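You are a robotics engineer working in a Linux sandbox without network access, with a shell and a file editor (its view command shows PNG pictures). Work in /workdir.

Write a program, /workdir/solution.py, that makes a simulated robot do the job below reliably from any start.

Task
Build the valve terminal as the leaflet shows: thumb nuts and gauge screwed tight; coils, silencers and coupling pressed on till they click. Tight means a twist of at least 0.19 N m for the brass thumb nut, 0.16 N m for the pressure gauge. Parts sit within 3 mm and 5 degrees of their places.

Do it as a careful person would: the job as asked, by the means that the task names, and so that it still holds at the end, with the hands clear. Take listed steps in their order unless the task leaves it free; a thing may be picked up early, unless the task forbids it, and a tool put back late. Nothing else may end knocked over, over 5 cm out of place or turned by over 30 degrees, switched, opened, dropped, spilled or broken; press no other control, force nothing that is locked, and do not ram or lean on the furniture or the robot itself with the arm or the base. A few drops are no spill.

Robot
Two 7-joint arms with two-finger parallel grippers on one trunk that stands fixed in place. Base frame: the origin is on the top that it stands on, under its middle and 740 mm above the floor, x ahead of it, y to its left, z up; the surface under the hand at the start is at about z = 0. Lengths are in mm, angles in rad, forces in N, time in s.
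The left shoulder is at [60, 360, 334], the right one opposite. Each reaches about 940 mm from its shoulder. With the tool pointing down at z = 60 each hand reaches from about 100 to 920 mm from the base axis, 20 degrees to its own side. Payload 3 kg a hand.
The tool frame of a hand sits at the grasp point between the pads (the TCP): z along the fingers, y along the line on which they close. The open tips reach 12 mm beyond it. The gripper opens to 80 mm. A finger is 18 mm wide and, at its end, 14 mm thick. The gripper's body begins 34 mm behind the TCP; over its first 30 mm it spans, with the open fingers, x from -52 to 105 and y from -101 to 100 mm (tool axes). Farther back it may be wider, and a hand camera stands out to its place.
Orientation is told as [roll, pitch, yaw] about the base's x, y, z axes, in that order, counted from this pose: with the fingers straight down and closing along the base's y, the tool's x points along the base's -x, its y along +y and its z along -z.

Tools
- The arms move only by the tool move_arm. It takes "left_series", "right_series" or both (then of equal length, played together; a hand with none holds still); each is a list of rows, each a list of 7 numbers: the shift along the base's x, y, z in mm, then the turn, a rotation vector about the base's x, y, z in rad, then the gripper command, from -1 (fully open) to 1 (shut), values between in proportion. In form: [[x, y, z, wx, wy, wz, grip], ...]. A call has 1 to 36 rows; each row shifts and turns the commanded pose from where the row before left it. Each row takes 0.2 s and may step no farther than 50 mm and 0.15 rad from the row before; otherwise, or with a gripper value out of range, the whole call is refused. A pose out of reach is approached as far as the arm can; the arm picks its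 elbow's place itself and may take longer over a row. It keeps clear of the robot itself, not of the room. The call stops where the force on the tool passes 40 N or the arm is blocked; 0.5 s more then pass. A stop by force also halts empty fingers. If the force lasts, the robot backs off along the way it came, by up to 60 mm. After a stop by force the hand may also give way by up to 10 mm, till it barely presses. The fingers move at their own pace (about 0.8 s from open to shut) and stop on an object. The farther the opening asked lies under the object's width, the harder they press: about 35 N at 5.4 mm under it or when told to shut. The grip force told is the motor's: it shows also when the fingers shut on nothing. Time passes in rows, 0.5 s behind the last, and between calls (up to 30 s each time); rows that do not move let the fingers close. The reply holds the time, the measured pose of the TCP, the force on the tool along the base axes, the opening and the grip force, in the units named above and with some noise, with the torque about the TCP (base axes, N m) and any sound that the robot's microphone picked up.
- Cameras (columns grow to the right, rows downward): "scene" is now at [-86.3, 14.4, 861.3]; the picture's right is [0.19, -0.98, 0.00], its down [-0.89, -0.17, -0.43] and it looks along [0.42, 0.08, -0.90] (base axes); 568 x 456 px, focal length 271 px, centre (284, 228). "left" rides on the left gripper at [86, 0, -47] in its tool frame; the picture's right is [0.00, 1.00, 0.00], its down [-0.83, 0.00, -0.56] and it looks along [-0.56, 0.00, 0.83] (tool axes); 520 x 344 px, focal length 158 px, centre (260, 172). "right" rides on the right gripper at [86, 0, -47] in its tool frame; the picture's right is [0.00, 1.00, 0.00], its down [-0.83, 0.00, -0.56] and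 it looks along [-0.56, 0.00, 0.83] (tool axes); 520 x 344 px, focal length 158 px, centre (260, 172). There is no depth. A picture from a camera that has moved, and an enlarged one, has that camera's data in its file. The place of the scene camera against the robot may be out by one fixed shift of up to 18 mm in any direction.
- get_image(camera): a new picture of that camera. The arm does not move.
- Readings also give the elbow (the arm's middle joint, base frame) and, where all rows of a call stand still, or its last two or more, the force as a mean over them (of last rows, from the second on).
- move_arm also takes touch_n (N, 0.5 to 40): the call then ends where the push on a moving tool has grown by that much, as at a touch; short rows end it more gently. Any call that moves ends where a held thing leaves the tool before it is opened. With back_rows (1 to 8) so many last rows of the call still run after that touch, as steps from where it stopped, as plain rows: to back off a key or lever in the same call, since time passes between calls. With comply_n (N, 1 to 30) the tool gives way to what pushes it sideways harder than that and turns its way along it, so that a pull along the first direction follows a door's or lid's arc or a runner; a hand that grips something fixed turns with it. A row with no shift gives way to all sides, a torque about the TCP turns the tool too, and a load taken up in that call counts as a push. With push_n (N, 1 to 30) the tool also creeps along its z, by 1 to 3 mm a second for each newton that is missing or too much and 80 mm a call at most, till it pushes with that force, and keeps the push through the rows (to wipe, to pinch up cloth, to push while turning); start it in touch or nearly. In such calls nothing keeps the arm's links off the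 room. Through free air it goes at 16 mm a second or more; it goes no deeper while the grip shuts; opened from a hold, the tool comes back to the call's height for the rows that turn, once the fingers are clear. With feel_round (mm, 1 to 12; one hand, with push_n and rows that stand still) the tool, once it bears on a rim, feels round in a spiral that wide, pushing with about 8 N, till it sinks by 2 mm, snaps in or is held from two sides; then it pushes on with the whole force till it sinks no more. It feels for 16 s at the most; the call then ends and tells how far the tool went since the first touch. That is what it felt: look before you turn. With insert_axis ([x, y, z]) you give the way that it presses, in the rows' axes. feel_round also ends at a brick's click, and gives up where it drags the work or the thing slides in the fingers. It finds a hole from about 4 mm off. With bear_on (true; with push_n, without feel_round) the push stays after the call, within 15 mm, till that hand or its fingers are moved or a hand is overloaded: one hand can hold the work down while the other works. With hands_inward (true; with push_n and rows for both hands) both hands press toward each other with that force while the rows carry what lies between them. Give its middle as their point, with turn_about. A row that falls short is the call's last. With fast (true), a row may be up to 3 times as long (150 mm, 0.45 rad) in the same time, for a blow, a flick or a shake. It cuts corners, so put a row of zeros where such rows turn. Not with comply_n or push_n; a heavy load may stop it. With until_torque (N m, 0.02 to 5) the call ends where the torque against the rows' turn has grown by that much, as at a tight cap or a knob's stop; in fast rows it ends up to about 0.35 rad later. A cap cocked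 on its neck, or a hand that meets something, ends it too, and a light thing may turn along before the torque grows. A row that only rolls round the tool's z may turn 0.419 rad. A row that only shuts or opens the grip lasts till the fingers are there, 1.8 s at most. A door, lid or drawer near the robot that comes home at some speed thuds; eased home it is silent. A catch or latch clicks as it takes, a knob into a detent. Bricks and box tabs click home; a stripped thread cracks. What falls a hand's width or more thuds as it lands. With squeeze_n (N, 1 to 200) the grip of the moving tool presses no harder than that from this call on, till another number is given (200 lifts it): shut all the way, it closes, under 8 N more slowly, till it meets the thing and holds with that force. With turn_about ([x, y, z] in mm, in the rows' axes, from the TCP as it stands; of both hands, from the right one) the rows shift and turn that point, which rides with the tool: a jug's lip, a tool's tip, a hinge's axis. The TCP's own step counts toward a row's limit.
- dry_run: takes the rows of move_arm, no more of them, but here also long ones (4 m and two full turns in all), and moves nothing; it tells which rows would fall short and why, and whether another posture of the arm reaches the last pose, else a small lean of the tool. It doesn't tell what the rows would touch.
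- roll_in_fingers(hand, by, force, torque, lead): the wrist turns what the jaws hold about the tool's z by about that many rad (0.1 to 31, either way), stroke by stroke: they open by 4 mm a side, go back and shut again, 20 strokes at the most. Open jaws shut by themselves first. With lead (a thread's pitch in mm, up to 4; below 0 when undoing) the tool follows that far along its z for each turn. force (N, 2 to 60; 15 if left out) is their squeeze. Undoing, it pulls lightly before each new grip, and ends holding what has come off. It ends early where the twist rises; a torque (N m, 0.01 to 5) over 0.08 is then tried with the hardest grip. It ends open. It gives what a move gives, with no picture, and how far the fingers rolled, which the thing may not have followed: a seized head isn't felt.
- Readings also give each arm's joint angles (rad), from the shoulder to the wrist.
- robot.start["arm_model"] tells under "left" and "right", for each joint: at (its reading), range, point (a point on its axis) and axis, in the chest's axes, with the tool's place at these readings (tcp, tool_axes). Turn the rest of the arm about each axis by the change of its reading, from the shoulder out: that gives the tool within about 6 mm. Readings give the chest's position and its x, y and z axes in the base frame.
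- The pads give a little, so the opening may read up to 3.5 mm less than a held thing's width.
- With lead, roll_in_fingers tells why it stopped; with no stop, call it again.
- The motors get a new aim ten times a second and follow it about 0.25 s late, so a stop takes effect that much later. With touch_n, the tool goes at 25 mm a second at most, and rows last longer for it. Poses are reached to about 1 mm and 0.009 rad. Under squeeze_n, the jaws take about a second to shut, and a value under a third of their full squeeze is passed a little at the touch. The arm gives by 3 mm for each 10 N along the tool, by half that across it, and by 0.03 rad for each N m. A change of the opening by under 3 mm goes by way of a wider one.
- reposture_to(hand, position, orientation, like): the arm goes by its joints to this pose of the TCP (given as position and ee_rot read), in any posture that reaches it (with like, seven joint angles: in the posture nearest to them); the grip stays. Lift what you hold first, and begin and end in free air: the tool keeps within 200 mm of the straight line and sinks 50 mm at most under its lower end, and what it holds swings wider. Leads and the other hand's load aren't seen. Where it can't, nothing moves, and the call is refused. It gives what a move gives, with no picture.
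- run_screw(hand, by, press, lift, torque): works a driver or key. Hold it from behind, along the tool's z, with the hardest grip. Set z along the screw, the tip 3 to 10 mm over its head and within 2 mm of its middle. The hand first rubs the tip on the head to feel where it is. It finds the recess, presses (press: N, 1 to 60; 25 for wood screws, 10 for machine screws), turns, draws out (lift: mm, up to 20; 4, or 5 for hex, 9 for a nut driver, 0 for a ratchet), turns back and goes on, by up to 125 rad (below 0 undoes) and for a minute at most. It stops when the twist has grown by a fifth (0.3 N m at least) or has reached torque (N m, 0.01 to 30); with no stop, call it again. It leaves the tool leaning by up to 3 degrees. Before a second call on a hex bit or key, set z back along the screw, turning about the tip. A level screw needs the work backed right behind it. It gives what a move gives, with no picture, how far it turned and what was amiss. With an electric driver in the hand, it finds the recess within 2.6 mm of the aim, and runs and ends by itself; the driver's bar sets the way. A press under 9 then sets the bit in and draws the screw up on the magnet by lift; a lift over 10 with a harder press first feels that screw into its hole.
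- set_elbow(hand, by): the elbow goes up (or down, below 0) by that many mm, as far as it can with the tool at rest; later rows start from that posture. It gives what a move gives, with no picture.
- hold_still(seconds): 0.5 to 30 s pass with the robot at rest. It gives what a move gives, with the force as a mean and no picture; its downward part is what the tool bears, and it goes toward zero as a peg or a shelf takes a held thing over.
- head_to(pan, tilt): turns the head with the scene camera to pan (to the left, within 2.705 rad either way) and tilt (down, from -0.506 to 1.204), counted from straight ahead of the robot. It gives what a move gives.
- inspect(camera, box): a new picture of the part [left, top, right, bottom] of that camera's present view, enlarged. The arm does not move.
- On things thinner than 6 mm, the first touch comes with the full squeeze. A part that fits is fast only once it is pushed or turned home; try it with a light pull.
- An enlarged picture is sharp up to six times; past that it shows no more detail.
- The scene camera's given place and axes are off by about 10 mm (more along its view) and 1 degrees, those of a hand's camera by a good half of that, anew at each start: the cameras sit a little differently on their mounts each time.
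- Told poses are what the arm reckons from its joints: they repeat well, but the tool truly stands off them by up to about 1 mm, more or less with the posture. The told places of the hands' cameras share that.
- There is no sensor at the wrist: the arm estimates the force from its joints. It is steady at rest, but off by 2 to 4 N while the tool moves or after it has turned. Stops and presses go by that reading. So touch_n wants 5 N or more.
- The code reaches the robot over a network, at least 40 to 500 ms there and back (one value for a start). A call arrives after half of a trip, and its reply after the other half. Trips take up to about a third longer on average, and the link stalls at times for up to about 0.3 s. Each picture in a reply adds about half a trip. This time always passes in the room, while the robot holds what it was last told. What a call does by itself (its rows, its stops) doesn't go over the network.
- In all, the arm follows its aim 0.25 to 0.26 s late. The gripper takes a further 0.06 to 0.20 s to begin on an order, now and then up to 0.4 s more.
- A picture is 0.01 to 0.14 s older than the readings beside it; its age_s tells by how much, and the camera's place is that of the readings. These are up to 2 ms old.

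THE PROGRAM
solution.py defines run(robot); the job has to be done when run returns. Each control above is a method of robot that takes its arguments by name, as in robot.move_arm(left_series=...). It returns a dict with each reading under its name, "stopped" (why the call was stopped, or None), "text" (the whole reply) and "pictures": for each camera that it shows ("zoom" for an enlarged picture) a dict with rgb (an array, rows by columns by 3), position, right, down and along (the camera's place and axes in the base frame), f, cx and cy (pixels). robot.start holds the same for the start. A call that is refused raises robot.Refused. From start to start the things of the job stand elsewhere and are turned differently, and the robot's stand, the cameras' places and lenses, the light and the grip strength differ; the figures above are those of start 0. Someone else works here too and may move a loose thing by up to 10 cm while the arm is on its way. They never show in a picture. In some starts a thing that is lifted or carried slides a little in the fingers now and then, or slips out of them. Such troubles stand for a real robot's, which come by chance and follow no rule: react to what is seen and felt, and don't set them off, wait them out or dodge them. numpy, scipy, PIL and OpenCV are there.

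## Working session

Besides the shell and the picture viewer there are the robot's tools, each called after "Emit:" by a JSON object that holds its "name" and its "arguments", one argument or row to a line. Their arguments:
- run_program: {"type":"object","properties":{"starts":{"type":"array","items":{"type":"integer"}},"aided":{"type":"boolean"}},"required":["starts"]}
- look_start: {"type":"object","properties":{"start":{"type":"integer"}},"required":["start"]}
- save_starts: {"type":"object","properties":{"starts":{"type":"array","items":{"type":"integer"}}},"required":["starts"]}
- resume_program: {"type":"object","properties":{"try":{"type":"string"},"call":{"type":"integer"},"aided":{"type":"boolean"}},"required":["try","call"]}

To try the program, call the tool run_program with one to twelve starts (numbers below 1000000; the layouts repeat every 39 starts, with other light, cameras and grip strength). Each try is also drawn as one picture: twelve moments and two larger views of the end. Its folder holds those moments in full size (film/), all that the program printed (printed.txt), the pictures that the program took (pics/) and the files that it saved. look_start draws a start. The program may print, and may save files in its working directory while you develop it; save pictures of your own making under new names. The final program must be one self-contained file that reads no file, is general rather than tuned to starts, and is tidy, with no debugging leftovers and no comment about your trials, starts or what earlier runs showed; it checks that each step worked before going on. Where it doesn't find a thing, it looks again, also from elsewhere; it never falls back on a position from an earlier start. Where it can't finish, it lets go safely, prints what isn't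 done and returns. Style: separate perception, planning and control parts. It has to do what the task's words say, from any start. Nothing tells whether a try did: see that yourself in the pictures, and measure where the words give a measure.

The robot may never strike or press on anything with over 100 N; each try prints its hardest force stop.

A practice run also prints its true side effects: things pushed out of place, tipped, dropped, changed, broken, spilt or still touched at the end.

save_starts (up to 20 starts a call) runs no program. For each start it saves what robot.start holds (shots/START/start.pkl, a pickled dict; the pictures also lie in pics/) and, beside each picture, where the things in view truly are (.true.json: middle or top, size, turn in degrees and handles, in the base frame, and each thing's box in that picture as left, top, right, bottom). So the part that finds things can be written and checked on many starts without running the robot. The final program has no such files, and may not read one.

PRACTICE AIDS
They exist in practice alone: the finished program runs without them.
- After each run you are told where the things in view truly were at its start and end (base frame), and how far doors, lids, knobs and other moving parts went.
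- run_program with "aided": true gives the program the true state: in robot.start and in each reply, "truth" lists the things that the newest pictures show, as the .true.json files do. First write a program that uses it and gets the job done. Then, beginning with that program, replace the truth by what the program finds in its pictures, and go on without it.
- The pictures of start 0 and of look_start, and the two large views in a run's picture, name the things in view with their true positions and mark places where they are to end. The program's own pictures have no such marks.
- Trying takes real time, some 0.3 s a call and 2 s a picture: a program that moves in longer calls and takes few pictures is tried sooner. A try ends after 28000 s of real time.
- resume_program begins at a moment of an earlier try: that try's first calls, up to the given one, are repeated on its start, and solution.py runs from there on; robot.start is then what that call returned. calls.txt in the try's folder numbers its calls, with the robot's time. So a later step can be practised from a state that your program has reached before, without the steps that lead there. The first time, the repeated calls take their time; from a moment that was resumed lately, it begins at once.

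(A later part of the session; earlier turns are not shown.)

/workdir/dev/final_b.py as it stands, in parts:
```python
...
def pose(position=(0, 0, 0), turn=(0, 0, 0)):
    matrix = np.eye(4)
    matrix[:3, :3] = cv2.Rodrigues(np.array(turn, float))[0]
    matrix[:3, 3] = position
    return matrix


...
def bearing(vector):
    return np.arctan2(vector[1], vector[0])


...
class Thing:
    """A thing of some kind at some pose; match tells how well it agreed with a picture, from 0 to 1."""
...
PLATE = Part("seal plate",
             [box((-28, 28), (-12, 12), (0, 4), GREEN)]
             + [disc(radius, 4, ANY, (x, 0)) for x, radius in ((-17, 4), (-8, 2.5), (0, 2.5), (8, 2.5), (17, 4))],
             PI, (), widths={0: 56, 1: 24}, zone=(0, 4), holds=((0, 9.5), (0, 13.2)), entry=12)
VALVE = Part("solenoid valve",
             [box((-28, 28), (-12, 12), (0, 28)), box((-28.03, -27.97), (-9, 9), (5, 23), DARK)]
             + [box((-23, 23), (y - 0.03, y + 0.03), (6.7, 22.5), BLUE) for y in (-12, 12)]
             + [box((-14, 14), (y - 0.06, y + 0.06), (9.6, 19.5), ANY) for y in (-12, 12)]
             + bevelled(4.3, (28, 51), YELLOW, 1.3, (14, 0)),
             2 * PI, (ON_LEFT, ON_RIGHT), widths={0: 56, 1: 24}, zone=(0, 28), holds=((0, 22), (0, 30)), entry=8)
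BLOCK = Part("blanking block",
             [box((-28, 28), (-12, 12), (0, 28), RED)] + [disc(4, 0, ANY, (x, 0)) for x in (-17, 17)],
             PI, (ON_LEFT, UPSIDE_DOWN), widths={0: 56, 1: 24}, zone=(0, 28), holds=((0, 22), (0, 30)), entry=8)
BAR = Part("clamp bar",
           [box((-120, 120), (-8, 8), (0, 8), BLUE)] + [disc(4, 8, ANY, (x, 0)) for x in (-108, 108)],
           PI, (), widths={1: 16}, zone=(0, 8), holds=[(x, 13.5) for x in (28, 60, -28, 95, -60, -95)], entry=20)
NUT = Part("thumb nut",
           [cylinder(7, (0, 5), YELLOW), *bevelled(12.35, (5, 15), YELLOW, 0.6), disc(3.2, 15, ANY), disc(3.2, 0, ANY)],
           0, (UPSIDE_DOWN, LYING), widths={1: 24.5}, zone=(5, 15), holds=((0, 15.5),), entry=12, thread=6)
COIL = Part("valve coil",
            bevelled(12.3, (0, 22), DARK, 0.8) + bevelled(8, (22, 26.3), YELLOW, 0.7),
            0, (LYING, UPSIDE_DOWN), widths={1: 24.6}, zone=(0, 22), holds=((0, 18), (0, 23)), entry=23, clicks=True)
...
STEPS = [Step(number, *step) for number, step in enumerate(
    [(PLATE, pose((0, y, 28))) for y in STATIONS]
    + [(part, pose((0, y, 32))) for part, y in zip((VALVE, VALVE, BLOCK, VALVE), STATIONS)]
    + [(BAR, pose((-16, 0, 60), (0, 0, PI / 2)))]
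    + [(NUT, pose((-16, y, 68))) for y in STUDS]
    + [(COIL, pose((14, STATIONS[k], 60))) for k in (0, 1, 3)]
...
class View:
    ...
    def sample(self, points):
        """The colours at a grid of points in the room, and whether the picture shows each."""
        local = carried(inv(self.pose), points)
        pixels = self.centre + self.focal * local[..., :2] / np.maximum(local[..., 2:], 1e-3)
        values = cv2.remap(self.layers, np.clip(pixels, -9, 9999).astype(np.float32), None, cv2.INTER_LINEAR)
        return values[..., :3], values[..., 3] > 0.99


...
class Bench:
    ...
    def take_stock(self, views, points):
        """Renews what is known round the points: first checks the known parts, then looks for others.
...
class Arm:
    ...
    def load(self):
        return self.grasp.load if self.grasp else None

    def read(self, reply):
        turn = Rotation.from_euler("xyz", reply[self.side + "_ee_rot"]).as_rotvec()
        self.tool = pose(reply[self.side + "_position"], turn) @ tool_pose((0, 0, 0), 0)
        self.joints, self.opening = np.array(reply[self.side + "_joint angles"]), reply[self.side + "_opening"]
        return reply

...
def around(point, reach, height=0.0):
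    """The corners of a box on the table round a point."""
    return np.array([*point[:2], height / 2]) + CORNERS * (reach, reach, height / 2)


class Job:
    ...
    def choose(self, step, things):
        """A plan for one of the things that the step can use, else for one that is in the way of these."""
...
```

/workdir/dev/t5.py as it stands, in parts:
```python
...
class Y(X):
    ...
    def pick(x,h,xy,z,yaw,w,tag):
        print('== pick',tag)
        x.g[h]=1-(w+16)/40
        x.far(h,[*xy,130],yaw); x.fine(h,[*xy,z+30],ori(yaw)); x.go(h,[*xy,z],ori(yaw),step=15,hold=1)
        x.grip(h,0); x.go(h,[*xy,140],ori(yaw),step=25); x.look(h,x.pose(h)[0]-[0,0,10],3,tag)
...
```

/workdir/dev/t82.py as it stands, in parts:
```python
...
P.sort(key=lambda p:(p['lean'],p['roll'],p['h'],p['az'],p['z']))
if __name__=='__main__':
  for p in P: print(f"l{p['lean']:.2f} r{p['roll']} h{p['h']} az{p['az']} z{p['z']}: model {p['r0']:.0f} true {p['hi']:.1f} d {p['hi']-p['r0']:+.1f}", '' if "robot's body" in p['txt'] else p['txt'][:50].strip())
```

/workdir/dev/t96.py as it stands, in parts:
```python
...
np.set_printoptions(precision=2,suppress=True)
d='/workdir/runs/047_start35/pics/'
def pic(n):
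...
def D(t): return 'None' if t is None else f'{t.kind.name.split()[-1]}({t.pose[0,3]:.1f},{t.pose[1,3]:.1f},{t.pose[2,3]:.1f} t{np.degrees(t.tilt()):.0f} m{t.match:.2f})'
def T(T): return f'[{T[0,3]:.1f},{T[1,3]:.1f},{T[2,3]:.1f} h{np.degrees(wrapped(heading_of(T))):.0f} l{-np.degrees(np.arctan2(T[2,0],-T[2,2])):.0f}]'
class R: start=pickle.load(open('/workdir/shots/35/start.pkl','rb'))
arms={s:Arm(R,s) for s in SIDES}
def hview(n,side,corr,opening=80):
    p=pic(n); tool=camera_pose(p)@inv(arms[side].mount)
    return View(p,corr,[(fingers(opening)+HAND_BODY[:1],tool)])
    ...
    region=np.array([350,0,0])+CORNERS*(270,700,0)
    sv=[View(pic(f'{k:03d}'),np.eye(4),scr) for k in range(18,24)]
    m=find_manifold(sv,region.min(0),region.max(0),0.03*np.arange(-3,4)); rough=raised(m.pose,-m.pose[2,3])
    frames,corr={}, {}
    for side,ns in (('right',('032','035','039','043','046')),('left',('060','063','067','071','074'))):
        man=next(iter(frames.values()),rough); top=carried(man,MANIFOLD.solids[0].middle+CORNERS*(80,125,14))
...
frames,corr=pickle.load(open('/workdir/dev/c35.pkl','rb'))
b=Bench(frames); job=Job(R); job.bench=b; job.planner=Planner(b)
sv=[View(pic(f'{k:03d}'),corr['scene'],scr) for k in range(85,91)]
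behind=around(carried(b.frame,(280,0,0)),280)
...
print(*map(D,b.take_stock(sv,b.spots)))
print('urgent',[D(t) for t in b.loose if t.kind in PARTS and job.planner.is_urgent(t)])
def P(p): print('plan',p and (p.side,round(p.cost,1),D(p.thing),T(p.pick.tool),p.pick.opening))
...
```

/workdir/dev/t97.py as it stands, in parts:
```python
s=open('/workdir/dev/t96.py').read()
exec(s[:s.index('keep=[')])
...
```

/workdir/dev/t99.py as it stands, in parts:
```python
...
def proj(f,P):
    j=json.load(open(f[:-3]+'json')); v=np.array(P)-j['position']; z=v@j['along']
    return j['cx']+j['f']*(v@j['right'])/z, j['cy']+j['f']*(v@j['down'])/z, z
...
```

```bash
cd /workdir && ls runs/050_start788/pics/*.png | sed 's/.*\///' | head -30 | tr '\n' ' '; cat > dev/t100.py <<'E'
s=open('/workdir/dev/t96.py').read()
import glob
fs=[f.split('/')[-1] for f in sorted(glob.glob('/workdir/runs/050_start788/pics/*.png'))][3:]
N=[f[:3] for f in fs]
s=s.replace('047_start35','050_start788').replace('shots/35','shots/788').replace('c35.pkl','c788.pkl')
s=s.replace('range(18,24)',str(list(map(int,N[1:7])))).replace("('032','035','039','043','046')",str(N[7:12])).replace("('060','063','067','071','074')",str(N[12:17])).replace('range(85,91)',str(list(map(int,N[18:24]))))
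exec(s[:s.index("print('urgent'")])
def P(p): print('plan',p and (p.side,round(p.cost,1),D(p.thing),T(p.pick.tool),p.pick.opening))
b.seated=[Thing(st.part,b.frame@st.seat) for st in STEPS[:13]]
b.loose=[t for t in b.loose if t.kind not in (PLATE,VALVE,BLOCK,BAR,NUT,COIL)]
keep=list(b.loose)
groups={}
for n,f in zip(N,fs):
    if int(n)>520 and 'zoom' in f: groups.setdefault(tuple(json.load(open(d+f[:-3]+'json'))['position']),[]).append(n)
C=np.array([405,-20,12.])
if __name__=='__main__':
  for pos,ns in groups.items():
    if norm(np.array(pos)[:2]-C[:2])>260: continue
    b.loose=[Thing(t.kind,t.pose,t.match) for t in keep]
    vs=[hview(n,'left',corr['left']) for n in ns]
    if not any(v.sample(C[None,None])[1].any() for v in vs): continue
    f=b.take_stock(vs,around(C,100))
    print(ns,pos,*[D(t)+f' y{np.degrees(bearing(t.pose[:3,2])):.0f} mid{t.middle}' for t in f],flush=True)
    for t in f:
        if t.kind is COIL: last=t
  b.loose=keep+[last]; P(job.choose(STEPS[13],[last]))
E
time python dev/t100.py | cut -c1-260
```

```text
000_left.png 000_right.png 000_scene.png 014_scene.png 015_zoom.png 016_zoom.png 017_zoom.png 018_zoom.png 019_zoom.png 020_zoom.png 028_zoom.png 032_zoom.png 035_zoom.png 039_zoom.png 042_zoom.png 057_zoom.png 061_zoom.png 064_zoom.png 067_zoom.png 071_zoom.png 079_scene.png 080_zoom.png 081_zoom.png 082_zoom.png 083_zoom.png 084_zoom.png 085_zoom.png 093_zoom.png 095_zoom.png 105_zoom.png plate(281.4,207.5,10.0 t0 m0.88) plate(282.1,264.8,10.0 t0 m0.88) plate(281.6,98.2,10.0 t0 m0.90) plate(275.7,158.6,10.0 t0 m0.92) block(392.1,252.9,-0.0 t0 m0.93) nut(215.7,-362.5,0.0 t0 m0.98) nut(411.8,-171.8,0.0 t0 m0.96) coil(441.2,69.5,-0.0 t0 m0.68) coi
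['559'] (284.3, -33.2, 158.5)
['562'] (361.1, 93.6, 172.5) coil(443.5,70.9,-0.0 t0 m0.86) y-149 mid[443.46  70.86  13.15]
['578'] (337.2, 72.7, 198.4) coil(403.5,-39.5,12.3 t90 m0.86) y71 mid[407.82 -27.08  12.3 ]
['579'] (337.2, 72.8, 198.4) coil(403.4,-39.4,12.3 t90 m0.87) y71 mid[407.8  -27.01  12.3 ]
['604'] (316.3, -78.0, 198.6)
['605', '606'] (316.2, -77.9, 198.6)
['607'] (316.1, -77.9, 198.6)
['610'] (407.1, 79.2, 198.0) coil(403.1,-39.8,12.3 t90 m0.85) y69 mid[407.89 -27.59  12.3 ]
['611', '612'] (407.1, 79.3, 198.0) coil(403.1,-39.8,12.3 t90 m0.91) y69 mid[407.77 -27.48  12.3 ]
['613'] (407.1, 79.3, 198.1) coil(403.2,-39.9,12.3 t90 m0.96) y70 mid[407.79 -27.54  12.3 ]
['648', '649'] (452.1, 141.3, 196.5) coil(398.1,-45.8,12.3 t90 m0.96) y70 mid[402.6  -33.42  12.3 ]
['650'] (452.1, 141.2, 196.5)
['671', '672'] (573.2, -126.0, 199.3) coil(413.4,-44.9,12.3 t90 m0.68) y88 mid[413.91 -31.78  12.3 ]
['823'] (488.5, 114.1, 268.7) coil(403.9,-39.1,12.3 t90 m0.93) y70 mid[408.42 -26.74  12.3 ]
plan None
real	0m29.716s
user	0m30.026s
sys	0m0.372s
```

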